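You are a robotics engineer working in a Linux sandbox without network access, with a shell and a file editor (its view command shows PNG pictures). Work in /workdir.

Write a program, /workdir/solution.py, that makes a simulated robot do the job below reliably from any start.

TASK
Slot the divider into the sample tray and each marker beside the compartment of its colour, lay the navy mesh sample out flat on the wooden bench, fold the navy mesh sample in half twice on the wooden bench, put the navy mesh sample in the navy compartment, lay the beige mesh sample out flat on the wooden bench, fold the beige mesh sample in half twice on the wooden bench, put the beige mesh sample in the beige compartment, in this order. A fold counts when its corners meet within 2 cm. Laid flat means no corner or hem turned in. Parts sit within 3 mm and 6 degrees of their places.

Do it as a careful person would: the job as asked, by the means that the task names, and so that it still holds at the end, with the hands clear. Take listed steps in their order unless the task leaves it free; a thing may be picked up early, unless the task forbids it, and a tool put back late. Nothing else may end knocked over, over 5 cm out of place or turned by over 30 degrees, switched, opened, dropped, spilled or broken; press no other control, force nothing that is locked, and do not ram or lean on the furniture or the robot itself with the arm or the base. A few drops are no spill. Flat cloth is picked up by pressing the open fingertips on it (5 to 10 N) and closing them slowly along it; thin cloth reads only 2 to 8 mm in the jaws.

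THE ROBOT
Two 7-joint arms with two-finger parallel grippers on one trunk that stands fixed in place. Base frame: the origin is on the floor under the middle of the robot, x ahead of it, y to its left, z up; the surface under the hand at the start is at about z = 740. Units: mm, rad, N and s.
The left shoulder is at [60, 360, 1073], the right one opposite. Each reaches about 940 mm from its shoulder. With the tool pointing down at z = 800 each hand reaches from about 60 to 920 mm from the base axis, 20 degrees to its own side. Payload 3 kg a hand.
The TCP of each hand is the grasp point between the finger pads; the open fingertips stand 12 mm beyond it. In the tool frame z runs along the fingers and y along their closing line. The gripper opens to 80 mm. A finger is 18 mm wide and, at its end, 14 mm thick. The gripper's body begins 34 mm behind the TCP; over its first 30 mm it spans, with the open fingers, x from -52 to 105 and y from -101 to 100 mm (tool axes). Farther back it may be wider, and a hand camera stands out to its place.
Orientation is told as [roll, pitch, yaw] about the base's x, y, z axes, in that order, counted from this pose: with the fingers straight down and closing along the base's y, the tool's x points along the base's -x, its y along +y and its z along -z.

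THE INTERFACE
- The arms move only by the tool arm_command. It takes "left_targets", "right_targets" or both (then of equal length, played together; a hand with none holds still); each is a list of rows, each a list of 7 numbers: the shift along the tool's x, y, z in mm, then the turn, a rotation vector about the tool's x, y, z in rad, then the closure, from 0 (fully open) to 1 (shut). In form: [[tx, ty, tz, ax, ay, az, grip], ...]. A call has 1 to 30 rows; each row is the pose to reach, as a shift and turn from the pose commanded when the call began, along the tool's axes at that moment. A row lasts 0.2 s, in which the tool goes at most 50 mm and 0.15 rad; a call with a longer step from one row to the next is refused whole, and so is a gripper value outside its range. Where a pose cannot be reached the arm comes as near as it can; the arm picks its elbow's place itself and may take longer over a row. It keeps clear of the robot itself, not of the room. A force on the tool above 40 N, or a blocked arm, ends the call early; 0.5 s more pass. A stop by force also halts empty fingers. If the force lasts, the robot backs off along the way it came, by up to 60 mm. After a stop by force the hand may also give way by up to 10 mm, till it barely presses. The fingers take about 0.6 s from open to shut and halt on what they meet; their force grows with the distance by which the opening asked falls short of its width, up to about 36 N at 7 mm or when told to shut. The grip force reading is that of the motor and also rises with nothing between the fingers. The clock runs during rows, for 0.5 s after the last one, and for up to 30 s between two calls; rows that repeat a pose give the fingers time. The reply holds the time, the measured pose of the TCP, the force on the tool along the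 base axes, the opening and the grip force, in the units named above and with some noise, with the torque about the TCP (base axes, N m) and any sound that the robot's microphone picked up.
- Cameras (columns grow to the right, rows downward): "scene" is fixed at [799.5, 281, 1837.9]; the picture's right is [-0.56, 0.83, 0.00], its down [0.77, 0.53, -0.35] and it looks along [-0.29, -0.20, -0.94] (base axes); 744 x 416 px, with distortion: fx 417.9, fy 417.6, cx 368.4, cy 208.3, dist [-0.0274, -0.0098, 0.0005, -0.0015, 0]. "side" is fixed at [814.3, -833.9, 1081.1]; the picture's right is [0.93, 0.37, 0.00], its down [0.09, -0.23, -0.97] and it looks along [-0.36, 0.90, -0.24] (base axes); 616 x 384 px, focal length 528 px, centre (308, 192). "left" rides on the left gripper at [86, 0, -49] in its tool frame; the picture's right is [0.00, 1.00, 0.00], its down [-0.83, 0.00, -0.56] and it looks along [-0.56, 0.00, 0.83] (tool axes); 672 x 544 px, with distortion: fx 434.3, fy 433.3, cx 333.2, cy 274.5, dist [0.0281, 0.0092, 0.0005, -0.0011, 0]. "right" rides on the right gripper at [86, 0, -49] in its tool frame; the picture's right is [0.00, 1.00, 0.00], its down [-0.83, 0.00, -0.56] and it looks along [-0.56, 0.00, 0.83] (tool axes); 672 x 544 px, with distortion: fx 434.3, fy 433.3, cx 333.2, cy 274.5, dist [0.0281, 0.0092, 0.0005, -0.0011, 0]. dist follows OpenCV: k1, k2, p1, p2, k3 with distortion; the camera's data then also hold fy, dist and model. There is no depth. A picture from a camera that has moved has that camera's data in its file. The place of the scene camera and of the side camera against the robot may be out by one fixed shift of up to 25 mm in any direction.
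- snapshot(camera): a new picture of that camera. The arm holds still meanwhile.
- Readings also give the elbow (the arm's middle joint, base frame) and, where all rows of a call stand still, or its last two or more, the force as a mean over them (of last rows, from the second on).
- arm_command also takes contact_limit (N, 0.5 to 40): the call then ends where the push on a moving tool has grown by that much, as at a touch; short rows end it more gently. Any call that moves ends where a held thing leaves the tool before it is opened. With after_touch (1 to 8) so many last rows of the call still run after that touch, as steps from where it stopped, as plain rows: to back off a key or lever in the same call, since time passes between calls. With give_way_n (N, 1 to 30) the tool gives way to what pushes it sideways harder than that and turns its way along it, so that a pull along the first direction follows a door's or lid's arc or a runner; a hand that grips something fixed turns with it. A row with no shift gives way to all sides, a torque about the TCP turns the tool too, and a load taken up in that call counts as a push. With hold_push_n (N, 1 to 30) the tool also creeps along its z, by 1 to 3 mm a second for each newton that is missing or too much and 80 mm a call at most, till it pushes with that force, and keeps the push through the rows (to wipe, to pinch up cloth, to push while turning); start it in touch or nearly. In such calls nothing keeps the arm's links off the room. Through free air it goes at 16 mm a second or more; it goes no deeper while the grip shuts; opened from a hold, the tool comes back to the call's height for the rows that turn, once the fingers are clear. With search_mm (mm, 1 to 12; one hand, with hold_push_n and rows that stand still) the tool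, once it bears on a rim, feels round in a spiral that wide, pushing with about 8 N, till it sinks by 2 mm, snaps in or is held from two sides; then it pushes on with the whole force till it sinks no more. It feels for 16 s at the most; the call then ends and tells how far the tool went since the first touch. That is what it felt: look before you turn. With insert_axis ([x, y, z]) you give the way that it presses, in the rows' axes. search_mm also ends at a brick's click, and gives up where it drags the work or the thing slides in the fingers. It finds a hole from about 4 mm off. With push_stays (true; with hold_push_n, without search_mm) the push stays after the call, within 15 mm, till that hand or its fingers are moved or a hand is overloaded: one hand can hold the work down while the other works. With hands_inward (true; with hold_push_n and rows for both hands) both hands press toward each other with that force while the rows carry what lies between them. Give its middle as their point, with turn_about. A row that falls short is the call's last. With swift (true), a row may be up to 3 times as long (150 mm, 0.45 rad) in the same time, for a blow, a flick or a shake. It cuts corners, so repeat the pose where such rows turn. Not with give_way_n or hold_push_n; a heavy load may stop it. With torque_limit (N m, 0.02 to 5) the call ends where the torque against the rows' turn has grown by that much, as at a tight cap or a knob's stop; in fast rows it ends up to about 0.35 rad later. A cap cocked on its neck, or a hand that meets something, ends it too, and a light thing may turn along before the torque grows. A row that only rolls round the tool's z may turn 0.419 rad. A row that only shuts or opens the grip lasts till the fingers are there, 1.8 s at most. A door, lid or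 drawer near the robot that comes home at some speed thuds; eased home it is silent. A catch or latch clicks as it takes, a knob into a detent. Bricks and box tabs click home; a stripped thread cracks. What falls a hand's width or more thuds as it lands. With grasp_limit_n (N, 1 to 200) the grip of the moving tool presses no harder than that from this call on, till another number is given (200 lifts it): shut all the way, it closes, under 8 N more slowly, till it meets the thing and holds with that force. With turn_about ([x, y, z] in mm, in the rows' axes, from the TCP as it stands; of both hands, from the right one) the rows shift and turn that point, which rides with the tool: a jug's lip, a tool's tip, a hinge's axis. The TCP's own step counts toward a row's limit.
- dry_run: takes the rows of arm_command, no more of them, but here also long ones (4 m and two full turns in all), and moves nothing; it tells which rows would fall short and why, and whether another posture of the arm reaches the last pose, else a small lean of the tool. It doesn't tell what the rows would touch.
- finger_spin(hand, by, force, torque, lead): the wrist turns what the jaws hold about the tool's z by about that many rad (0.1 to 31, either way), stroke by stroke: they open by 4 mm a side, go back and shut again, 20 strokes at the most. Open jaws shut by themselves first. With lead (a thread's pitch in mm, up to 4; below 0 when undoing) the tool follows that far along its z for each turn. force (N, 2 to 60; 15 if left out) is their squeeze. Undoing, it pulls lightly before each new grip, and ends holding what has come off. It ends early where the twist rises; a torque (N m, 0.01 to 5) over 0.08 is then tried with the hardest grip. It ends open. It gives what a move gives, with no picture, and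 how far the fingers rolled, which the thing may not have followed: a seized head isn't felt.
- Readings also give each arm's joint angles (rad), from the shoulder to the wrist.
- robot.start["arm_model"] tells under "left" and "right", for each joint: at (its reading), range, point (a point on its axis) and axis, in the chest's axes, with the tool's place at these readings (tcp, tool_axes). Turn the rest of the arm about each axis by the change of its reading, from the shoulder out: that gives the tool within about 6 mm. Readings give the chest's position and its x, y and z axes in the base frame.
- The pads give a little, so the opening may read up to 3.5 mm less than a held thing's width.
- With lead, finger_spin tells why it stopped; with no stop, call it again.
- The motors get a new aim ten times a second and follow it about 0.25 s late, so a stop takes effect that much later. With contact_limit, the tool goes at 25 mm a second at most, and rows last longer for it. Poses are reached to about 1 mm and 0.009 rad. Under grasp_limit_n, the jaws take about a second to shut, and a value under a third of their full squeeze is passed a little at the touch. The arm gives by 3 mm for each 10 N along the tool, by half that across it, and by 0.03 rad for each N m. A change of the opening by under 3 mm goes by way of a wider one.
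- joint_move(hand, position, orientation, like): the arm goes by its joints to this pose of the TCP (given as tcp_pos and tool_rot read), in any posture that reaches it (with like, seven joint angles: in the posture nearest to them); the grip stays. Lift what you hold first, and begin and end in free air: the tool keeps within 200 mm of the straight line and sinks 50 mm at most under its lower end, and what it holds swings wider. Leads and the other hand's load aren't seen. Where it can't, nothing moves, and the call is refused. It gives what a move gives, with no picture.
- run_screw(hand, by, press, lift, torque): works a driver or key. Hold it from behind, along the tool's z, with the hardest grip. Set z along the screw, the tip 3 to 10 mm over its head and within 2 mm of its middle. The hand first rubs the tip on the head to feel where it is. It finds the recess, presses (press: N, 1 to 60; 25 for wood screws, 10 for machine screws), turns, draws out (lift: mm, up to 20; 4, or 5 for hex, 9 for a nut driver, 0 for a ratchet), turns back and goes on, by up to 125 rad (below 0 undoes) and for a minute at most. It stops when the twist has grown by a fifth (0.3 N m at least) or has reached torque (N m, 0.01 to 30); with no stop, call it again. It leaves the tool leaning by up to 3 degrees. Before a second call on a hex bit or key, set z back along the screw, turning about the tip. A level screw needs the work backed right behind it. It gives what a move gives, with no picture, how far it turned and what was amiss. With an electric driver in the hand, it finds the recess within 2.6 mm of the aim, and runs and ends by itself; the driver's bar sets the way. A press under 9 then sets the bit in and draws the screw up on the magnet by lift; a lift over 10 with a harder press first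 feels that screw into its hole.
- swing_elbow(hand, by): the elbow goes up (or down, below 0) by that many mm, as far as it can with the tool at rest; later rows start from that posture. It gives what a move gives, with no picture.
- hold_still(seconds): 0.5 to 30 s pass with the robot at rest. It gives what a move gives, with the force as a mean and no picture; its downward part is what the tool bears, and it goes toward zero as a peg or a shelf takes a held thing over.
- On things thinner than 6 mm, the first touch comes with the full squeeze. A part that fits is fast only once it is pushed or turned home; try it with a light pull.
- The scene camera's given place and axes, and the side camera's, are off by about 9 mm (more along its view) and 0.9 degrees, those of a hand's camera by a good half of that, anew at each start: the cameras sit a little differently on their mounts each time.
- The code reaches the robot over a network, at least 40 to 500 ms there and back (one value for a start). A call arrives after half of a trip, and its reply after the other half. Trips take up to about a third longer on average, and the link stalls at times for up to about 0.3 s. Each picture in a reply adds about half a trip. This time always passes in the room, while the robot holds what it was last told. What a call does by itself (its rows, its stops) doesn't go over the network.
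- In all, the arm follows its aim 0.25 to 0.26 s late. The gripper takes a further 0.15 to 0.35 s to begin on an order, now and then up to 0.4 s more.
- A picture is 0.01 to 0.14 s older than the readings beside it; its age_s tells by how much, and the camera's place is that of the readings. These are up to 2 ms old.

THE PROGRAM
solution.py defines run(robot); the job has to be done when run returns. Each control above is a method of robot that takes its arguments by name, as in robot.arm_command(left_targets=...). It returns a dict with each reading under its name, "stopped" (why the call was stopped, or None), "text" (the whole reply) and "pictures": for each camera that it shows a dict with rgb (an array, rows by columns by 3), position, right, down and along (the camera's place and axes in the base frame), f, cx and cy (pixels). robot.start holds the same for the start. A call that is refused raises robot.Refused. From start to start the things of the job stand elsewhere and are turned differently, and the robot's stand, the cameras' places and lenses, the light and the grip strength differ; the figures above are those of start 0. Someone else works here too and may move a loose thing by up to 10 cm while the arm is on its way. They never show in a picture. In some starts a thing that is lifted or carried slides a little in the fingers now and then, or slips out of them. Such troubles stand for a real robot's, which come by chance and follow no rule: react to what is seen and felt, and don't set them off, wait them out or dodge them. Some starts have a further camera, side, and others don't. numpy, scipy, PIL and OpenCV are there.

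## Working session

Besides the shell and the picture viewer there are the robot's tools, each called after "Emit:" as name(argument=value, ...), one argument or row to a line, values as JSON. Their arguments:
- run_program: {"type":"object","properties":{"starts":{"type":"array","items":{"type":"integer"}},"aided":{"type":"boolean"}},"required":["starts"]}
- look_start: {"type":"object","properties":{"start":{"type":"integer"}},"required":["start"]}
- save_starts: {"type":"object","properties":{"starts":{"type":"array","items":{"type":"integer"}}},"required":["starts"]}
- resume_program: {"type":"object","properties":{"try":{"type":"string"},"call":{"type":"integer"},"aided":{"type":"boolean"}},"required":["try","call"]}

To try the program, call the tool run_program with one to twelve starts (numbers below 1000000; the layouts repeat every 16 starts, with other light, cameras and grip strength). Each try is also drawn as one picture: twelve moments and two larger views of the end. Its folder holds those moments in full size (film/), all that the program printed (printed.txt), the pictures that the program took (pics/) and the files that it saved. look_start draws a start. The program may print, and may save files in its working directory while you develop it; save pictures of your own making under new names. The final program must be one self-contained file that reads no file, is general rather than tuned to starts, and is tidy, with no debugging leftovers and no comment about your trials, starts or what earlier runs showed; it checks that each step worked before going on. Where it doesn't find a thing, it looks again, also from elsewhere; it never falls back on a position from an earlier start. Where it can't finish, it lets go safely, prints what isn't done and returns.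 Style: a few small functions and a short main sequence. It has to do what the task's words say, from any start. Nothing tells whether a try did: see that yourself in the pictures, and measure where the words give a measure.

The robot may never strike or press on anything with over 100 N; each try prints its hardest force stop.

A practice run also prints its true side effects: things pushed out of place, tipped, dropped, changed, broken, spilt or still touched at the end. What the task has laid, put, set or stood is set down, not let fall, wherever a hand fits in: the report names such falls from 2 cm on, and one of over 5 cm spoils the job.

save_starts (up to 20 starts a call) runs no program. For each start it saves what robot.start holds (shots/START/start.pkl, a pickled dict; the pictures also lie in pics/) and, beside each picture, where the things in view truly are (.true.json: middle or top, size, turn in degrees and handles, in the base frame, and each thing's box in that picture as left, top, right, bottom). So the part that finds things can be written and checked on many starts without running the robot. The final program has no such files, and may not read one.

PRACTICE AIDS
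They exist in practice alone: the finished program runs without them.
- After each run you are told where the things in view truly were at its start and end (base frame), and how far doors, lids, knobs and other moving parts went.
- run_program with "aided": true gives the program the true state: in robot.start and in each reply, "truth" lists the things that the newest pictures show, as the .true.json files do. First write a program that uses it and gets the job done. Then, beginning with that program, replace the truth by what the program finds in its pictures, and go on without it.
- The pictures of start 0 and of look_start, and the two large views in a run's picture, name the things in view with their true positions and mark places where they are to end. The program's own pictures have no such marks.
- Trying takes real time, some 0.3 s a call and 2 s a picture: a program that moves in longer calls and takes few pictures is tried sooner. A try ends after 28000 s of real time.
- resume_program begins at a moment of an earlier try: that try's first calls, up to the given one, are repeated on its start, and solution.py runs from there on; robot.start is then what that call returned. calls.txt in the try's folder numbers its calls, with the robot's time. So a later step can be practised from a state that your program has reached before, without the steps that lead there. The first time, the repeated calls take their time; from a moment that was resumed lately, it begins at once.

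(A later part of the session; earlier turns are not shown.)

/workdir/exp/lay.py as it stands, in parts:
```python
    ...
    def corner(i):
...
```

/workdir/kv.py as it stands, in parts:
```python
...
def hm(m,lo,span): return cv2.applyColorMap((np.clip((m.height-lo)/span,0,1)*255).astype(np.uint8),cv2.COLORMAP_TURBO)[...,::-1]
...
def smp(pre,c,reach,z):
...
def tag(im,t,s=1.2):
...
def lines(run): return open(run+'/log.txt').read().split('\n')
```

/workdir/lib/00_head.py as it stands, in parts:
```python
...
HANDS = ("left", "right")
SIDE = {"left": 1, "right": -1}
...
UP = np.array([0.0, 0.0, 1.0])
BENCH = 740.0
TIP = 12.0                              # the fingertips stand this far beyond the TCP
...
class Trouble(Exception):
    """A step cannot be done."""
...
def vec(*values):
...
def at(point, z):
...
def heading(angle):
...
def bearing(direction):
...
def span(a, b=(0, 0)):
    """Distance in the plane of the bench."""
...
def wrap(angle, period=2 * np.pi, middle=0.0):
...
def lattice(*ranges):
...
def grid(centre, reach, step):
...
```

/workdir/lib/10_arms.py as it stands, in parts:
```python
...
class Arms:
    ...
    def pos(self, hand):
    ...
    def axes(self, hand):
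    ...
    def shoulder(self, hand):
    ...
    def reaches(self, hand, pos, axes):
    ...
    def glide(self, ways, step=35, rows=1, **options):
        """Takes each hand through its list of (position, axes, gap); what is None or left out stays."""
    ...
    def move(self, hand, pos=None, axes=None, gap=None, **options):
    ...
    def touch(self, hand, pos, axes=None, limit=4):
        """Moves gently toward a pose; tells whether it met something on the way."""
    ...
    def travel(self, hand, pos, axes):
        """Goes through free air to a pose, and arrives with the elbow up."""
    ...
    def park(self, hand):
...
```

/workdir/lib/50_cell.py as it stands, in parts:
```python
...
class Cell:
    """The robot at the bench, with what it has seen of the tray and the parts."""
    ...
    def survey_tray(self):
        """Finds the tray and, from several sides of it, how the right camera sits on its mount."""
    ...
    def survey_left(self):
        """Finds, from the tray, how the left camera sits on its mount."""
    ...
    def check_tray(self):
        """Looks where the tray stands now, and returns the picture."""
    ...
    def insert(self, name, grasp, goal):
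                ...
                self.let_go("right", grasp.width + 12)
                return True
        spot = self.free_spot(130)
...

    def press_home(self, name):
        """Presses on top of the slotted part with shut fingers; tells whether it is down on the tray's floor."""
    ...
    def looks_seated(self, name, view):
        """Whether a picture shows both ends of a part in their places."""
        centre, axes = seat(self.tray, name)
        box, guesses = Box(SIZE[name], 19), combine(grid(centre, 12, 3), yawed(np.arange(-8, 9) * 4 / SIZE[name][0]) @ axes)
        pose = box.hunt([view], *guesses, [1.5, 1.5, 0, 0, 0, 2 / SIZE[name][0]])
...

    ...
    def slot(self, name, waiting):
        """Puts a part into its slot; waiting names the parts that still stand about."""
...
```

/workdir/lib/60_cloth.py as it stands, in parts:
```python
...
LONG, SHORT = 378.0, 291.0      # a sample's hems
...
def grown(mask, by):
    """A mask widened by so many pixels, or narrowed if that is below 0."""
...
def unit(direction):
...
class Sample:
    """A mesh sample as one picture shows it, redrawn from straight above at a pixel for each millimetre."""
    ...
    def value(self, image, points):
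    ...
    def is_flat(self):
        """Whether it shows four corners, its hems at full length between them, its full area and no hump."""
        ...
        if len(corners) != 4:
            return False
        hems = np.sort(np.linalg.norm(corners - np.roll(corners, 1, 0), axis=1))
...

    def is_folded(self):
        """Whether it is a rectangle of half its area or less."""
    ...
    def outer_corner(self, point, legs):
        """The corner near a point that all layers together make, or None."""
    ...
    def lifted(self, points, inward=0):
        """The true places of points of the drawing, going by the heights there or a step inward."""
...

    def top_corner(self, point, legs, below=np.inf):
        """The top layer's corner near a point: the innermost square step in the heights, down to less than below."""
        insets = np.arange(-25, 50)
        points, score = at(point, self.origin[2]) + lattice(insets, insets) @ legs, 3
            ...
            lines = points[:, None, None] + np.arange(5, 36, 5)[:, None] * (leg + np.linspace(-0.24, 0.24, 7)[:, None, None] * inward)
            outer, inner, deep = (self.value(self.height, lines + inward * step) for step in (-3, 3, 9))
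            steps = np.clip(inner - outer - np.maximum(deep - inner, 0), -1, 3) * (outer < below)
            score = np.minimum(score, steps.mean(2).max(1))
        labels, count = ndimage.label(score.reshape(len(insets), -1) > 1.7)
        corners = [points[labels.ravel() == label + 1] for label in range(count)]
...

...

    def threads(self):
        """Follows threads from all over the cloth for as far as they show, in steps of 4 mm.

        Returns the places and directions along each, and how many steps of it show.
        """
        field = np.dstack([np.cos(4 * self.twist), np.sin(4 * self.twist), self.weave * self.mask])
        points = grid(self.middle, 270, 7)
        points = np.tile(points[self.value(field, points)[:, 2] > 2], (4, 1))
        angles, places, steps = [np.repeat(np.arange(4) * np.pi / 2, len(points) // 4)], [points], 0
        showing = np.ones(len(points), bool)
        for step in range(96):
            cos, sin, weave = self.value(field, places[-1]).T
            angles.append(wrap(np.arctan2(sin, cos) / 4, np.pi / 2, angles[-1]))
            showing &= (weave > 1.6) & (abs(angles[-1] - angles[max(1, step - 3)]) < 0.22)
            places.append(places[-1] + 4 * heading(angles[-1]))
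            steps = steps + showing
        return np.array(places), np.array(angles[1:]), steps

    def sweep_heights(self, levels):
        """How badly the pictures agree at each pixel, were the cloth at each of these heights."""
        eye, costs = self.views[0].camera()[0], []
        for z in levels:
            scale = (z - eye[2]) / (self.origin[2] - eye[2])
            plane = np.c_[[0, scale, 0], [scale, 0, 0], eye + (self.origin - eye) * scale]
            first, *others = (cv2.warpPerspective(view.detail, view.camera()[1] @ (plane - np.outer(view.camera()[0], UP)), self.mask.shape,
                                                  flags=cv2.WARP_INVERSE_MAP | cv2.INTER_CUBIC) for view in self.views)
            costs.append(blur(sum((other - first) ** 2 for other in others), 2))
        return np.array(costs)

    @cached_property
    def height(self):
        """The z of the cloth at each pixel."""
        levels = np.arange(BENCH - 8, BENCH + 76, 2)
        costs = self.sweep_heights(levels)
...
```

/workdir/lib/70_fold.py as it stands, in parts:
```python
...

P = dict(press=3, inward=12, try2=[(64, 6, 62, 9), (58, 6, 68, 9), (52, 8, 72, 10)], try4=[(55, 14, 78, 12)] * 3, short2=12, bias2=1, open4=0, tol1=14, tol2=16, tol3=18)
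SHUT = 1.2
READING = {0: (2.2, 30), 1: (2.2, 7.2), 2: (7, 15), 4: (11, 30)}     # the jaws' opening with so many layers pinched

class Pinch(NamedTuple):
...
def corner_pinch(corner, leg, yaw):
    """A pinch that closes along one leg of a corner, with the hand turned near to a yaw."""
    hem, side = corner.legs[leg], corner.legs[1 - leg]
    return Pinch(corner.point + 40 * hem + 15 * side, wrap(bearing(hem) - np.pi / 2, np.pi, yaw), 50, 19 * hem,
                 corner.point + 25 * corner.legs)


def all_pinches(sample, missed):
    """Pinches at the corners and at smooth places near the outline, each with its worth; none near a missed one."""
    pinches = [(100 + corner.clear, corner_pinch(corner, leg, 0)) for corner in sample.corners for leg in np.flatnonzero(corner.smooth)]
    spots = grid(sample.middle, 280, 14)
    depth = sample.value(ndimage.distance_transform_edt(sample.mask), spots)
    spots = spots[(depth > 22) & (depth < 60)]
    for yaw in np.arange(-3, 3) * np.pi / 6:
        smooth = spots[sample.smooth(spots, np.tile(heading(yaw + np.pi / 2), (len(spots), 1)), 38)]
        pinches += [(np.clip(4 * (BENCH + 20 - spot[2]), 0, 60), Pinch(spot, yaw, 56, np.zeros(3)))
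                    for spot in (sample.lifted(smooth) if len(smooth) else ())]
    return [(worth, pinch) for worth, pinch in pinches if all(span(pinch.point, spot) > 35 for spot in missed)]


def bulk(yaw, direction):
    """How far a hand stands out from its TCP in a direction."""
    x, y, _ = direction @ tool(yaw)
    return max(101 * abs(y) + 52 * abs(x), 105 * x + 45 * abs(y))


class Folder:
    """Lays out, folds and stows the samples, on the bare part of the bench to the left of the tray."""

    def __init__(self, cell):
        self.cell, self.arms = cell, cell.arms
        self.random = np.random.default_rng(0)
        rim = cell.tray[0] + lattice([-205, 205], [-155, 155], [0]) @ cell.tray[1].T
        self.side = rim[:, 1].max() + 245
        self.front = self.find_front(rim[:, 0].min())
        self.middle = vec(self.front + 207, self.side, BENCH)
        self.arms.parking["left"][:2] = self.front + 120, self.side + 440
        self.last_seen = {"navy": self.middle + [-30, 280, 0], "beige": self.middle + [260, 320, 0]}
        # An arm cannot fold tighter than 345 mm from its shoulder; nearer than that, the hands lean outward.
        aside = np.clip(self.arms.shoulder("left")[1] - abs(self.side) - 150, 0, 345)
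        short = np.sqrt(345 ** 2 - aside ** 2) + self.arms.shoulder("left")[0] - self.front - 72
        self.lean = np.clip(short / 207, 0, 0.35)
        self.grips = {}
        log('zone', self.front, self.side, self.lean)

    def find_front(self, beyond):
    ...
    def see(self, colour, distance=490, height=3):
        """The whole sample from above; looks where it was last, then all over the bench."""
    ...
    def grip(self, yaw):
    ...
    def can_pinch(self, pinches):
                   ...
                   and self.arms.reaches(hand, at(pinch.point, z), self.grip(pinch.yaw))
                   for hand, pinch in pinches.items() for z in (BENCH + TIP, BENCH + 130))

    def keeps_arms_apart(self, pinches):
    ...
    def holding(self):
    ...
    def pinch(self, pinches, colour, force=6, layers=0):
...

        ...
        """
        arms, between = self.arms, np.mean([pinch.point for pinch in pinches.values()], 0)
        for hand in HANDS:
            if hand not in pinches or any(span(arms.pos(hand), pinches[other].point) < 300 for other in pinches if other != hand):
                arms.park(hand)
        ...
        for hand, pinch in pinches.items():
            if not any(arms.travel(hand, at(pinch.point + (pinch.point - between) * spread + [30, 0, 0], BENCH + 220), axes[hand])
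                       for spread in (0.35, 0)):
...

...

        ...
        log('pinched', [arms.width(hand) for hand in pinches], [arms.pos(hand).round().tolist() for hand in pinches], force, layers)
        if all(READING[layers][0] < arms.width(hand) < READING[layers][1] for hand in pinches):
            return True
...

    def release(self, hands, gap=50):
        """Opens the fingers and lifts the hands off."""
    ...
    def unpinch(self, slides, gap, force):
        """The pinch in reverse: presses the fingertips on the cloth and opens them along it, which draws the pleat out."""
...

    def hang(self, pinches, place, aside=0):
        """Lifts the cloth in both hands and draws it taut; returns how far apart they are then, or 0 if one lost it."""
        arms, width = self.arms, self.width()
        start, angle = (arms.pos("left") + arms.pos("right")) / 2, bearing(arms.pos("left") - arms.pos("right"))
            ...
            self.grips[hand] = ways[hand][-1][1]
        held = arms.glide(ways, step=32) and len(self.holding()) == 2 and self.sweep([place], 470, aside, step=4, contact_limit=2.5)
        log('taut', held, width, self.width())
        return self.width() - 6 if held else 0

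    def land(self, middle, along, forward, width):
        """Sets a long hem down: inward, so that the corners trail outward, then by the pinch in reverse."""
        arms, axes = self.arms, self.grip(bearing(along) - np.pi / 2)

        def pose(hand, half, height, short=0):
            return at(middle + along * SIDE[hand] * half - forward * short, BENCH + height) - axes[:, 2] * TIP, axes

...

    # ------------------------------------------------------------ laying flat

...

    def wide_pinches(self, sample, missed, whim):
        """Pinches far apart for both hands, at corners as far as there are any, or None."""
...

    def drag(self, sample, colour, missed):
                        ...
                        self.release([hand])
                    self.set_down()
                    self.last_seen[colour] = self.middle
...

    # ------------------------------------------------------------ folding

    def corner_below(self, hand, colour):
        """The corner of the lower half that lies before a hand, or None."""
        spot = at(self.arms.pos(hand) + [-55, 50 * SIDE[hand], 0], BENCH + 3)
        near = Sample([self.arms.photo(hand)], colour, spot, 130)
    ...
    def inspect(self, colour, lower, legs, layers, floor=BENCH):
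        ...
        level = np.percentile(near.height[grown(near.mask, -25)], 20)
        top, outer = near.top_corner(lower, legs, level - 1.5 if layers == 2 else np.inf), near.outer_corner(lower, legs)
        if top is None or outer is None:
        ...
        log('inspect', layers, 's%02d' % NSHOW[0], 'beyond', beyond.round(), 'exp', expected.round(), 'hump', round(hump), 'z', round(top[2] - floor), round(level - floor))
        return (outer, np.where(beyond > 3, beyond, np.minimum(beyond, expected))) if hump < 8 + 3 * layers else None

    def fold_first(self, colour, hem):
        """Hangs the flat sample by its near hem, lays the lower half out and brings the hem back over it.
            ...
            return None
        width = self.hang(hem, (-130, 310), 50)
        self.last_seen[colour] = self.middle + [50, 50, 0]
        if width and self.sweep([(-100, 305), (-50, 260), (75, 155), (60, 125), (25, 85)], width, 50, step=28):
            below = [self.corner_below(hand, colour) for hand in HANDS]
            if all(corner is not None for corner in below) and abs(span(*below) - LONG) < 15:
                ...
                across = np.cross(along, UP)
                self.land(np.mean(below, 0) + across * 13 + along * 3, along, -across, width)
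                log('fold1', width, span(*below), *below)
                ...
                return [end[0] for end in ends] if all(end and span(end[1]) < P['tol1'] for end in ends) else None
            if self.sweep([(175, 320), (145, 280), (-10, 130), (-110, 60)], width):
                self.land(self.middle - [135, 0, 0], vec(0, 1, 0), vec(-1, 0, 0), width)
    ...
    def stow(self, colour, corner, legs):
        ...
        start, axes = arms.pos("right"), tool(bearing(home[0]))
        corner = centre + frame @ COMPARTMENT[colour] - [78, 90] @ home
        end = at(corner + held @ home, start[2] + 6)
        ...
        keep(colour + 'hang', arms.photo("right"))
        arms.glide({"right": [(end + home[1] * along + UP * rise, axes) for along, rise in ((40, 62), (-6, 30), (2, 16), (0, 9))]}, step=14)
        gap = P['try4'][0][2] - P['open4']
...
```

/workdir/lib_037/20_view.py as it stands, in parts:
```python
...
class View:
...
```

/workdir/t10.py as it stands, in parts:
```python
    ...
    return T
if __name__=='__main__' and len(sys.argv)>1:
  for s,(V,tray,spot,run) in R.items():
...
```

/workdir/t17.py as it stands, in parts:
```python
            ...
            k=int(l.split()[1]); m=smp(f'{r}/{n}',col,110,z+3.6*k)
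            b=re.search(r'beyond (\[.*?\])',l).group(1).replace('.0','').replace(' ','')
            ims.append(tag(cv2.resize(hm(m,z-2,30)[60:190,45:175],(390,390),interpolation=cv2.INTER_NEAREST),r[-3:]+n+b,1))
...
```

```bash
cd /workdir; cat > t21.py <<'EOF'
# cache inspect samples of a run: (tag, Sample, lower, legs, layers, floor)
exec(open('kv.py').read()); import sys
out=[]
for r in sorted(glob.glob(f'runs/{sys.argv[1]}_*')):
    L=[l for l in lines(r) if not l.startswith('  #')]; col='navy'; side=0
    for i,l in enumerate(L):
        if l.startswith('FLAT'): col=l.split()[1]
        if l.startswith('fold1'): side=1
        if re.match(r'inspect [24]',l):
            n=re.search(r's\d\d',l).group(); z=746 if 'stowed' in L[i+1] else 740; k=int(l.split()[1])
            m=smp(f'{r}/{n}',col,110,z+3.6*k); m.height
            s = -1 if k==4 else -(-1 if side==1 else 1)*-1 if side else -1
            legs=np.array([[1,0,0],[0,-1 if (k==2 and side==1) else 1,0]],float); side-= (2 if side==1 else side)
            cen=m.origin+[110,110,0]
            for v in m.views: v.__dict__.pop('rgb',None); v.__dict__.pop('tone',None); v.__dict__.pop('detail',None)
            out.append((r[-3:]+n, {k:v for k,v in m.__dict__.items() if k not in('corners','views')}, [v.__dict__ for v in m.views], cen-legs.sum(0)*20, legs, k, z, l))
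pickle.dump(out,open(f'insp{sys.argv[1]}.pkl','wb')); print(len(out))
EOF
python3 t21.py 045; cat > t22.py <<'EOF'
exec(open('kv.py').read()); import sys
def cases(run):
    for name,d,vs,lower,legs,k,z,l in pickle.load(open(f'insp{run}.pkl','rb')):
        m=Sample.__new__(Sample); m.__dict__.update(d); m.views=[]; m.corners=[]
        for v in vs: w=View.__new__(View); w.__dict__.update(v); m.views.append(w)
        yield name,m,lower,legs,k,z,l
if __name__=='__main__':
    ims=[]
    for name,m,lower,legs,k,z,l in cases(sys.argv[1]):
        if k!=int(sys.argv[2]): continue
        b=re.search(r'beyond (\[.*?\])',l).group(1).replace('.0','').replace(' ','')
        a=hm(m,z-2,8+7*k); d=draw(m)
        if legs[1,1]<0: a,d=a[:,::-1],d[:,::-1]
        ims+=[tag(cv2.resize(a[60:180,55:175],(240,240),interpolation=cv2.INTER_NEAREST),name+b,0.7)]+([cv2.resize(d[60:180,55:175],(240,240),interpolation=cv2.INTER_CUBIC)] if k==4 else [])
    sheet(ims,8); print(len(ims))
EOF
python3 t22.py 045 4
```

```text
53
28
```

View /workdir/v/a.png

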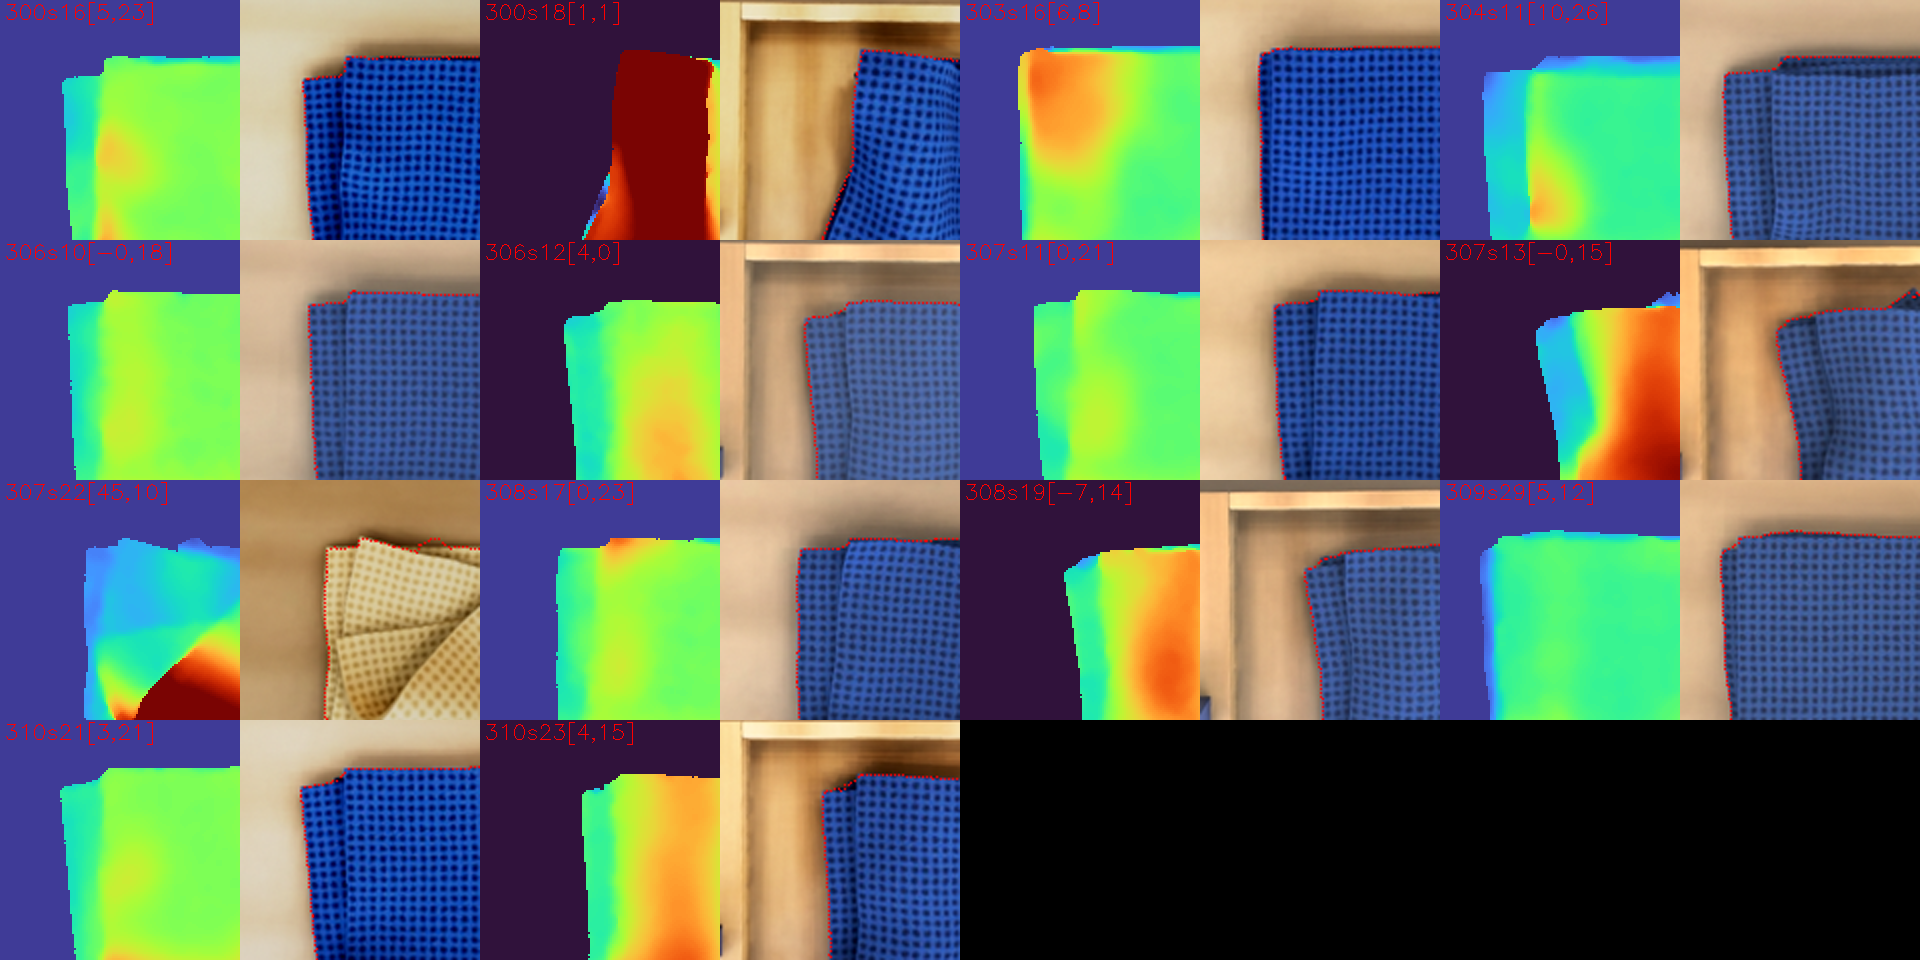

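```bash
cd /workdir; python3 - <<'EOF'
s=open('/workdir/lib/60_cloth.py').read()
old=s[s.index("            outer, inner, deep = (self.value"):s.index("            score = np.minimum(score, steps")]
new='''            far, outer, inner, deep = (self.value(self.height, lines + inward * step) for step in (-9, -3, 3, 9))
            slope = np.clip(deep - inner, 0, None) * 0.6 + np.clip(outer - far, 0, 1.5) * 0.4
            steps = np.clip(inner - outer - slope, -1, 3) * (outer < below)
'''
open('/workdir/lib/60_cloth.py','w').write(s.replace(old,new))
EOF
cat > t23.py <<'EOF'
exec(open('t22.py').read().split("if __name__")[0]); ims=[]
for name,m,lower,legs,k,z,l in cases(sys.argv[1]):
    level = np.percentile(m.height[grown(m.mask, -25)], 20)
    top, outer = m.top_corner(lower, legs, level - 1.5 if k == 2 else np.inf), m.outer_corner(lower, legs)
    old=re.search(r'beyond (\[.*?\])',l).group(1).replace('.0','').replace(' ','')
    if top is None: t='None'
    else:
        top, outer = top - 3 * legs.sum(0), m.lifted(outer, 5 * legs.sum(0)); t=str(((top-outer)@legs.T).round().astype(int).tolist()).replace(' ','')
        hump = m.value(m.height, top + lattice(*[np.arange(6, 50, 4)] * 2) @ legs).max() - level; t+=' h%d'%hump
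    a=hm(m,z-2,8+7*k).copy()
    if top is not None: cv2.circle(a,tuple((top-m.origin)[1::-1].round().astype(int).tolist()),2,(255,255,255),-1)
    if legs[1,1]<0: a=a[:,::-1]
    im=tag(cv2.resize(a[65:175,60:170],(200,200),interpolation=cv2.INTER_NEAREST),name+old,0.6); cv2.putText(im,t,(4,192),0,0.6,(255,255,255),2); ims.append(im)
sheet(ims,9)
EOF
python3 t23.py 045
```

```text
(no output)
```

View /workdir/v/a.png

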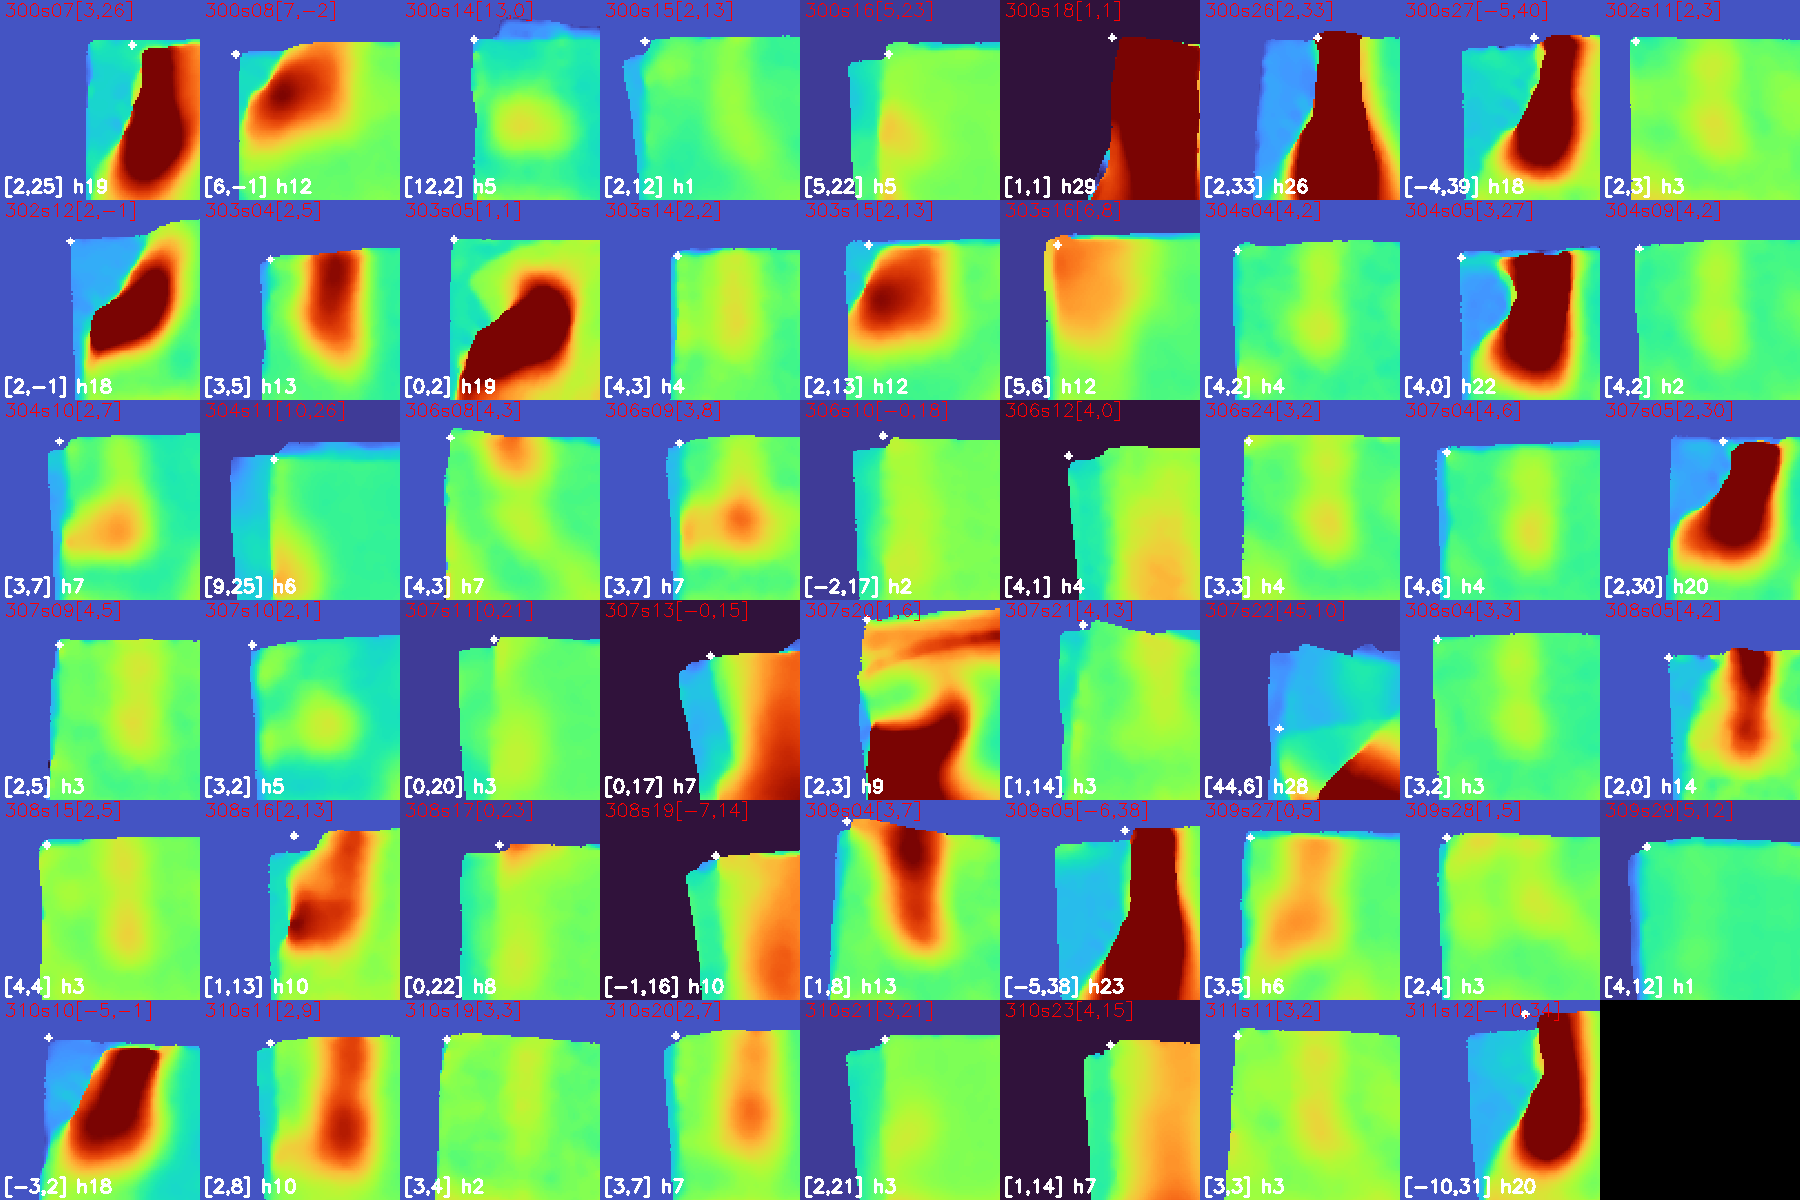

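```bash
cd /workdir; cat > t24.py <<'EOF'
exec(open('t22.py').read().split("if __name__")[0]); np.set_printoptions(linewidth=200,precision=1,suppress=True)
for name,m,lower,legs,k,z,l in cases(sys.argv[1]):
    if k!=4: continue
    outer=m.outer_corner(lower, legs)
    pts=outer+lattice(np.arange(14,36,3),np.arange(0,44,2))@legs
    print(name,(m.value(m.height,pts).reshape(8,-1).mean(0)-z))
EOF
python3 t24.py 045
```

```text
300s16 [ 7.6  8.4  8.8  9.2  9.6 10.1 10.4 11.  12.2 14.1 15.5 16.1 16.3 16.2 16.1 15.9 15.8 15.6 15.5 15.3 15.2 15.1]
300s18 [17.7 42.6 42.4 42.6 42.8 43.2 43.6 43.9 44.2 44.5 44.7 44.9 45.  45.1 45.1 44.9 44.7 44.3 43.5 42.4 40.8 38.9]
303s16 [14.1 18.4 19.8 23.7 25.  25.2 25.1 24.9 24.7 24.5 24.3 24.  23.8 23.7 23.5 23.3 23.1 22.9 22.6 22.2 21.8 21.3]
304s11 [ 5.3  5.5  5.8  6.3  6.6  7.   7.3  7.7  7.9  8.3 10.  12.6 13.7 14.3 14.3 13.8 13.4 13.  12.8 12.5 12.3 12.1]
306s10 [ 4.8  9.7  9.9 10.3 10.8 11.3 11.7 12.5 13.9 14.7 15.4 15.8 16.2 16.4 16.5 16.5 16.5 16.4 16.3 16.  15.8 15.5]
306s12 [ 0.4 11.1 10.9 10.6 10.5 10.5 10.7 11.  11.3 12.2 13.1 13.6 14.1 14.7 15.3 15.6 15.9 16.1 16.3 16.4 16.6 16.8]
307s11 [13.8 13.4 13.2 13.  13.  12.9 12.9 12.8 12.9 13.4 14.8 15.7 15.8 15.6 15.3 15.1 14.8 14.6 14.3 14.1 14.  13.9]
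307s13 [-2.6  2.7  7.5  7.2  7.1  7.2  7.3  7.3  7.4  8.   9.2 10.9 12.5 13.8 14.9 16.1 17.2 18.6 19.9 21.1 22.  22.9]
307s22 [3.8 5.  4.7 4.6 5.1 6.2 6.8 7.  7.  6.9 6.8 6.7 6.8 6.9 7.  7.1 7.3 7.6 8.  8.3 8.7 9.1]
308s17 [ 6.7 10.9 11.2 11.6 12.1 12.6 12.9 13.1 13.4 13.9 15.1 16.3 16.9 17.1 17.1 17.  16.9 16.7 16.4 16.2 16.  15.8]
308s19 [-2.1  7.  11.9 11.6 11.6 11.7 11.8 12.1 12.9 14.4 15.6 16.3 17.  17.7 18.3 18.8 19.4 19.9 20.3 20.8 21.4 22. ]
309s29 [ 1.5  3.1  4.9  7.3  9.7 10.8 11.4 11.7 11.8 11.8 11.9 12.  12.1 12.4 12.5 12.6 12.8 12.9 13.  13.  13.  13.1]
310s21 [ 6.2 10.1 10.2 10.4 10.7 10.9 11.1 11.3 11.6 12.  13.4 14.8 15.1 15.2 15.2 15.2 15.2 15.2 15.2 15.1 15.1 15. ]
310s23 [ 8.1 12.5 12.1 11.9 11.9 11.9 12.2 13.1 14.5 15.8 16.5 17.1 17.7 18.2 18.7 19.2 19.5 20.  20.5 21.  21.5 21.8]
```

```bash
cd /workdir; cp -r lib lib_045; python3 - <<'EOF'
def sub(path, pairs):
    s=open(path).read()
    for a,b,new in pairs:
        i=s.index(a); j=s.index(b,i) if b else i+len(a)
        s=s[:i]+new+s[j:]
    open(path,'w').write(s)

sub('/workdir/lib/60_cloth.py',[
("    def top_corner(","        insets = np.arange(-25, 50)",'''    def top_corner(self, point, legs, level, below):
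        """The top layer's corner near a point: the innermost square step in the heights up to its level, from less than below."""
'''),
("            steps = np.clip(inner - outer - slope","            score = np.minimum",'''            steps = np.clip(inner - outer - slope, -1, 3) * (outer < below) * (inner + deep > 2 * level - 4.5)
'''),
("score.reshape(len(insets), -1) > 1.7",None,"score.reshape(len(insets), -1) > 1.4"),
("    def threads(self):","    def sweep_heights",'''    def threads(self):
        """Long threads that show from end to end: a smooth place near each end, and the directions from there inward."""
        field = np.dstack([np.cos(4 * self.twist), np.sin(4 * self.twist), self.weave * self.mask])

        def follow(points, angles):
            cos, sin, weave = np.moveaxis(self.value(field, points), -1, 0)
            return wrap(np.arctan2(sin, cos) / 4, np.pi / 2, angles), weave > 1.6

        seeds = grid(self.middle, 270, 6)
        places = [np.tile(seeds[follow(seeds, 0)[1]], (4, 1))]
        angles, showing = [np.repeat(np.arange(4) * np.pi / 2, len(places[0]) // 4)], []
        for step in range(96 if len(places[0]) else 0):
            angle, woven = follow(places[-1], angles[-1])
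            angles.append(angle)
            places.append(places[-1] + 4 * heading(angle))
            showing.append(woven & (abs(angle - angles[max(1, step - 3)]) < 0.15))
        places, angles, threads = np.array(places), np.array(angles[1:]), []
        steps = np.cumprod(showing, 0).sum(0)
        for k in np.flatnonzero(steps > 73):
            ends, turned = places[[8, steps[k] - 8], k], angles[[8, steps[k] - 8], k]
            inward = heading(turned + [0, np.pi])
            beside = np.array([ends + inward * ahead + np.cross(inward, UP) * aside for ahead in (0, 24) for aside in (-11, 11)])
            there, woven = follow(beside, turned)
            if woven.all() and abs(there - turned).max() < 0.11:
                threads.append((4 * steps[k] - 150 * np.ptp(angles[:steps[k], k]), self.lifted(ends), inward))
        return threads

    @cached_property
    def depth(self):
        """How far each pixel lies inside the outline."""
        return ndimage.distance_transform_edt(self.mask)

'''),
])

sub('/workdir/lib/70_fold.py',[
("P = dict(","SHUT = ",'''P = dict(side=40, inward=24, aim=-5, try2=[(64, 6, 62, 9), (58, 6, 68, 9), (52, 8, 72, 10)],
         try4=[(60, 14, 78, 14), (60, 10, 78, 16), (55, 8, 78, 18)], short2=7, bias2=1, open4=0, tol1=16, tol2=17, tol3=19)
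'''),
("READING = ","\n","READING = {0: (2.2, 30), 1: (2.2, 7.7), 2: (7.7, 15), 4: (14, 30)}     # the jaws' opening with so many layers pinched"),
("corner.point + 40 * hem",None,"corner.point + P['side'] * hem"),
("def all_pinches(","def bulk(",'''def all_pinches(sample, missed):
    """Pinches at the corners and at smooth places near the outline, each with its worth; none near a missed one."""
    folded = sample.is_folded()
    pinches = [(100 + corner.clear, corner_pinch(corner, leg, 0)) for corner in sample.corners for leg in np.flatnonzero(corner.smooth)
               if corner.point[2] < BENCH + 8 or not folded]
    spots = grid(sample.middle, 280, 14)
    spots = spots[abs(sample.value(sample.depth, spots) - 41 - 16 * folded) < 19]
    for yaw in np.arange(-3, 3) * np.pi / 6:
        smooth = spots[sample.smooth(spots, np.tile(heading(yaw + np.pi / 2), (len(spots), 1)), 38)]
        pinches += [(np.clip(3 * (BENCH + 25 - spot[2]), 0, 60), Pinch(spot, yaw, 56 - 10 * folded, np.zeros(3)))
                    for spot in (sample.lifted(smooth) if len(smooth) else ())]
    return [(worth, pinch) for worth, pinch in pinches if all(span(pinch.point, spot) > 35 for spot in missed)]


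def thread_pairs(sample, missed):
    """Pairs of pinches at the ends of long threads, the best first: low, and near a hem unless another lies under it."""
    pairs, wanted = [], 50 if sample.is_folded() else 15
    for worth, ends, inward in sample.threads():
        slide = np.clip(span(*ends) / 2 - 109, 0, 19)
        if all(span(end, spot) > 25 for end in ends for spot in missed):
            worth -= 0.5 * abs(sample.value(sample.depth, ends.mean(0)) - wanted) + 1.5 * ends[:, 2].sum()
            pairs.append((worth, [Pinch(end, bearing(way) - np.pi / 2, 50, slide * way) for end, way in zip(ends, inward)]))
    return [pair for _, pair in sorted(pairs, key=lambda pair: -pair[0])]


def wide_pairs(sample, missed, whim, random):
    """Pairs of pinches far apart, the best first: at corners as far as there are any; whim varies the choice."""
    choices = all_pinches(sample, missed)
    points = np.reshape([pinch.point for _, pinch in choices], (-1, 3))
    worths = [worth for worth, _ in choices] + whim * np.sin(points @ heading(random.uniform(0, 7)) / 40 + random.uniform(0, 7))
    lengths = np.linalg.norm(points - points[:, None], axis=2)
    scores = np.triu(lengths + worths + worths[:, None]) * (lengths > 225)
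    return [[choices[k][1] for k in divmod(index, len(choices))] for index in np.argsort(-scores, None)[:min(9000, np.count_nonzero(scores))]]


'''),
("for z in (BENCH + TIP, BENCH + 130))",None,"for z in (BENCH + TIP, BENCH + 180))"),
("            if not any(arms.travel(hand, at(pinch.point + (pinch.point - between)","                return False",'''            if not any(arms.travel(hand, at(pinch.point + aside, BENCH + height), axes[hand])
                       for aside, height in (((pinch.point - between) * 0.35 + [30, 0, 0], 220), (vec(30, 0, 0), 220), (0, 180))):
'''),
("    def hang(","        arms, width = self",'''    def hang(self, pinches, place, most, aside=0):
        """Lifts the cloth in both hands and draws it taut, up to a width; returns how far apart they are, or 0 if one lost it."""
'''),
("        held = arms.glide(ways, step=32)","    def land(",'''        held = arms.glide(ways, step=32) and len(self.holding()) == 2
        if held and most > width + 3:
            held = self.sweep([place], most, aside, step=4, contact_limit=2.5)
            log('taut', held, width, self.width())
            width = self.width() - 5 * bool(arms.now["stopped"])
        return width if held else 0

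'''),
("        def pose(hand, half, height","    # ------------------------------------------------------------ laying flat",'''        def pose(hand, inward, height, short):
            return at(middle + along * SIDE[hand] * (width / 2 - inward) - forward * short, BENCH + height) - axes[:, 2] * TIP, axes

        way = ((-1, 42, 14), (3, 33, 9), (P['inward'], 12, 2), (P['inward'] - 4, 11, 0), (-1, 11, 0))
        arms.glide({hand: [pose(hand, *step) for step in way] for hand in HANDS}, step=7)
        self.unpinch({hand: along * SIDE[hand] * 24 for hand in HANDS}, 56, 3)

'''),
("    def wide_pinches(","    # ------------------------------------------------------------ folding",'''    def first_workable(self, pairs):
        """The first pair of pinches that the two hands can make together, or None."""
        far, close = {hand: [] for hand in HANDS}, []
        for pair in pairs:
            pair = sorted(pair, key=lambda pinch: -pinch.point[1])
            way = pair[0].point - pair[1].point
            if way[1] < 0.3 * span(way) or any(span(way, other) < 12 for other in close) \\
                    or any(span(pinch.point, spot) < 12 for hand, pinch in zip(HANDS, pair) for spot in far[hand]):
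                continue
            pair = {hand: pinch._replace(yaw=wrap(pinch.yaw, np.pi, bearing(way) - np.pi / 2 - 0.6 * SIDE[hand]))
                    for hand, pinch in zip(HANDS, pair)}
            room = span(*(pinch.point + pinch.slide for pinch in pair.values()))
            if room > 10 + sum(bulk(pinch.yaw, -SIDE[hand] * unit(way)) for hand, pinch in pair.items()):
                failing = [hand for hand in HANDS if not self.can_pinch({hand: pair[hand]})]
                if failing:
                    far[failing[0]].append(pair[failing[0]].point)
                elif self.keeps_arms_apart(pair):
                    return pair
                else:
                    close.append(way)
        return None

    def drag(self, sample, colour, missed, shake_out):
        """Draws the sample by one hand onto the bare place: along the bench, or after lifting it till it hangs.

        Returns the place of the pinch if that missed.
        """
        arms, way = self.arms, self.middle - sample.middle
        low = way[1] < 230 and (span(way) > 150 or not shake_out)
        way = unit(way) if span(way) > 150 else heading(self.random.choice([-1, 1]) * np.pi / 2)
        goal = at(self.middle + way * [100, 170, 0], BENCH + 28)
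        for _, pinch in sorted(all_pinches(sample, missed), key=lambda choice: -choice[1].point @ way * low - choice[0])[:60]:
            for hand in sorted(HANDS, key=lambda hand: span(arms.shoulder(hand), pinch.point)):
                if self.can_pinch({hand: pinch}) and arms.reaches(hand, goal, self.grip(pinch.yaw)):
                    log('drag', hand, low, pinch.point, goal)
                    if not self.pinch({hand: pinch}, colour, 5, int(not low and len(missed) < 2)):
                        return [pinch.point]
                    start = arms.pos(hand)
                    middle = [start + UP * 20, vec(goal[0], start[1], BENCH + 55)] if low else \\
                        [start + UP * 400, at(self.middle - way * [60, 190, 0], BENCH + 440)]
                    if arms.glide({hand: [(pos,) for pos in (*middle, goal)]}, step=30) and arms.pos(hand)[2] < BENCH + 45:
                        self.release([hand])
                    self.set_down()
                    self.last_seen[colour] = self.middle
                    return []
        if not missed:
            raise Trouble(f"the {colour} sample is out of reach")
        return []

    def lay_by_hem(self, width, way, aside=0):
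        """Draws the hanging sample down onto the bare place, outward (1) or toward the robot (-1)."""
        if self.sweep([(way * x, z) for x, z in ((-175, 315), (-125, 275), (10, 135), (110, 60))], width):
            self.land(self.middle + [135 * way, 0, 0], vec(0, 1, 0), vec(way, 0, 0), width)

    def lay_flat(self, colour):
        """Spreads the sample out; returns the pinches for the hem by which it can be folded.

        By both corners of a long hem it falls flat. By the ends of a long thread it trails such a hem.
        By any two places far apart, or by one corner, it mostly shows such a thread.
        """
        way, missed, spreads = 1, [], 0
        for _ in range(30):
            sample = self.see(colour)
            near, _ = self.hem_pinches(sample, [-1], missed)
            if near and sample.is_flat() and span(sample.middle, self.middle) < 120:
                return near
            hem, way = (None, 0) if sample.is_folded() else self.hem_pinches(sample, [-way, way] if way else [-1, 1], missed)
            pinches, layers, threads = hem, 1, [] if hem else thread_pairs(sample, missed)
            if not hem and spreads < 4 and sample.middle[1] > self.side - 230:
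                pinches = self.first_workable(threads)
                if not pinches and sample.area < 0.7 * LONG * SHORT and span(sample.middle, self.middle) < 330 and not sample.is_folded():
                    pinches, layers = self.first_workable(wide_pairs(sample, missed, 25 * spreads, self.random)), 0
            log('lay', 'hem' if hem else 'drag' if not pinches else 'thread' if layers else 'wide', way, len(threads))
            if not pinches:
                miss = self.drag(sample, colour, missed, spreads > 0 or sample.area < 0.7 * LONG * SHORT)
                missed, spreads = (missed + miss, spreads) if miss else ([], 0)
            elif self.pinch(pinches, colour, 6 if hem or not layers else 4, layers):
                taut = LONG - 2 * P['side'] - 36
                width = self.hang(pinches, (-175 * way, 350), taut) if hem else self.hang(pinches, (-140, 390), 470)
                if hem and width > taut - 22:
                    self.lay_by_hem(width, way)
                elif width and self.sweep([(-170, 380), (-175, 320), (-110, 240), (15, 110), (120, 32)], width - 4):
                    self.release(HANDS)
                self.set_down()
                self.last_seen[colour], missed, spreads = self.middle, [], spreads + (not hem)
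            else:
                missed += [pinches[hand].point for hand in self.failed]
        raise Trouble(f"the {colour} sample would not lie flat")

'''),
("        spot = at(self.arms.pos(hand) + [-55,",None,"        spot = at(self.arms.pos(hand) + [-42,"),
("        top, outer = near.top_corner(lower, legs, level - 1.5 if",None,"        top, outer = near.top_corner(lower, legs, level, level - 1.5 if"),
("        return (outer, np.where(beyond > 3","    def fold_first",'''        neat = hump < 6 + 2.5 * layers and level < floor + 3.6 * layers + 5
        return (outer, np.where(beyond > 3, beyond, np.minimum(beyond, expected))) if neat else None

'''),
("        width = self.hang(hem, (-130, 310), 50)","            below = [self",'''        width = self.hang(hem, (-160, 310), 0, 50)
        self.last_seen[colour] = self.middle + [50, 50, 0]
        if width and self.sweep([(-158, 305), (-105, 278), (-45, 242), (75, 155), (60, 125), (10, 80)], width, 50, step=28):
'''),
("across * 13 + along * 3",None,"across * 13 + along * P['aim']"),
("            if self.sweep([(175, 320), (145, 280)","        self.set_down()",'''            self.lay_by_hem(width, -1)
'''),
("- [78, 90] @ home",None,"- [78, 97] @ home"),
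("((40, 62), (-6, 30), (2, 16), (0, 9))",None,"((40, 64), (-8, 36), (14, 11), (0, 9))"),
("        arms, between = self.arms, np.mean([pinch.point for pinch in pinches.values()], 0)\n",None,
 "        arms, between = self.arms, np.mean([pinch.point for pinch in pinches.values()], 0)\n        self.failed = list(pinches)\n"),
("        if all(READING[layers][0]","            return True",'''        self.failed = [hand for hand in pinches if not READING[layers][0] < arms.width(hand) < READING[layers][1]]
        if not self.failed:
'''),
("        self.grips = {}\n",None,"        self.grips = {}\n        self.failed = []        # the hands whose last pinch missed\n"),
])
open('/workdir/lib/70_fold.py','a').write('''
    def finish(self, colour):
        """Lays a sample flat, folds it twice and stows it; begins anew where a step comes out badly."""
        for _ in range(8):
            hem = self.lay_flat(colour)
            log('FLAT', colour, time.time() - self.arms.robot.t0)
            strip = self.fold_first(colour, hem)
            log('STRIP', bool(strip))
            stack = strip and self.fold_second(colour, *strip)
            log('STACK', bool(stack))
            if stack and self.stow(colour, *stack):
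                log('STOWED', colour, time.time() - self.arms.robot.t0)
                return
        raise Trouble(f"the {colour} sample would not stay neatly folded")


''')
open('/workdir/lib/80_main.py','w').write('''# ---------------------------------------------------------------- the job

def clear_hands(arms):
    """Sets down whatever a hand still holds, and takes both hands out of the way."""
    for hand in HANDS:
        if arms.gap[hand] < 2 < arms.width(hand):
            arms.touch(hand, at(arms.pos(hand), BENCH + TIP + 8))
        arms.move(hand, gap=min(80, arms.width(hand) + 30))
        arms.park(hand)


def run(robot):
    cell = Cell(robot)
    to_do = [f"slot the {name}" for name in NAME.values()] + [f"lay out, fold and stow the {colour} sample" for colour in COMPARTMENT]
    try:
        cell.survey_tray()
        cell.survey_left()
        for k, name in enumerate(NAME):
            cell.slot(name, list(NAME)[k + 1:])
            to_do.pop(0)
        log('RIGID', time.time() - robot.t0)
        folder = Folder(cell)
        to_do.append("check that the parts are still in their slots")
        for colour in COMPARTMENT:
            folder.finish(colour)
            to_do.pop(0)
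        cell.check_parts()
        print("Done.")
    except (Trouble, robot.Refused) as why:
        print(f"Stopped: {why}. Not done: {'; '.join(to_do)}.")
    clear_hands(cell.arms)
''')
s=open('/workdir/lib/50_cell.py').read().replace("box, guesses = Box(SIZE[name], 19),","box, guesses = Box(SIZE[name], SIZE[name][0] / 12),")
s=s.rstrip('\n')+'''

    def check_parts(self):
        """Makes sure that the parts still sit in their slots: by a look, and where that leaves a doubt by a touch."""
        view = self.check_tray()
        for name in NAME:
            if not self.looks_seated(name, view) and not self.press_home(name):
                self.slot(name, [])


'''
open('/workdir/lib/50_cell.py','w').write(s)
EOF
sed -i 's/top, outer = m.top_corner(lower, legs, level - 1.5/top, outer = m.top_corner(lower, legs, level, level - 1.5/; s/t+=. h%d.%hump/t+=" h%d L%d"%(hump,level-z)/' t23.py; python3 t23.py 045; cat t14.py
```

```text
exec(open('kv.py').read()); from fake import Fake
log=lambda *a:None
keep=lambda *a:None; oblique=lambda *a:None
for tx,ty,front in ((553,-350,268),(653,-350,368),(553,-550,268),(653,-550,368),(603,-450,318)):
  for colour in ('navy','beige'):
    r=Fake(globals(),3,8); c=Cell(r); c.tray=(vec(tx,ty,740),np.eye(3)); c.check_tray=lambda:None
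    Folder.find_front=lambda s,b:front; f=Folder(c); f.still_there=lambda *a:True
    f.inspect=lambda colour,lower,*a:(lower,vec(0,0))
    left,right=f.middle+[-35,235,6],f.middle+[-35,-143,6]
    st=f.fold_second(colour,left,right); r.width=16
    f.see=lambda *a:1/0
    poses=[]; put=r.put
    def rec(h,p,A): poses.append((p,A)); put(h,p,A)
    r.put=rec
    try: f.stow(colour,*st)
    except ZeroDivisionError: pass
    boxes=fixed_boxes(c.tray)[:4]+[(*seat(c.tray,n),SIZE[n]) for n in SIZE]
    p,A=poses[-3]; p=at(p,768.5)
    print(tx,ty,colour,r.bad,p.round(),[round(clearance(p+hand_points(78)@A.T,[b]).min(),1) for b in boxes])
```

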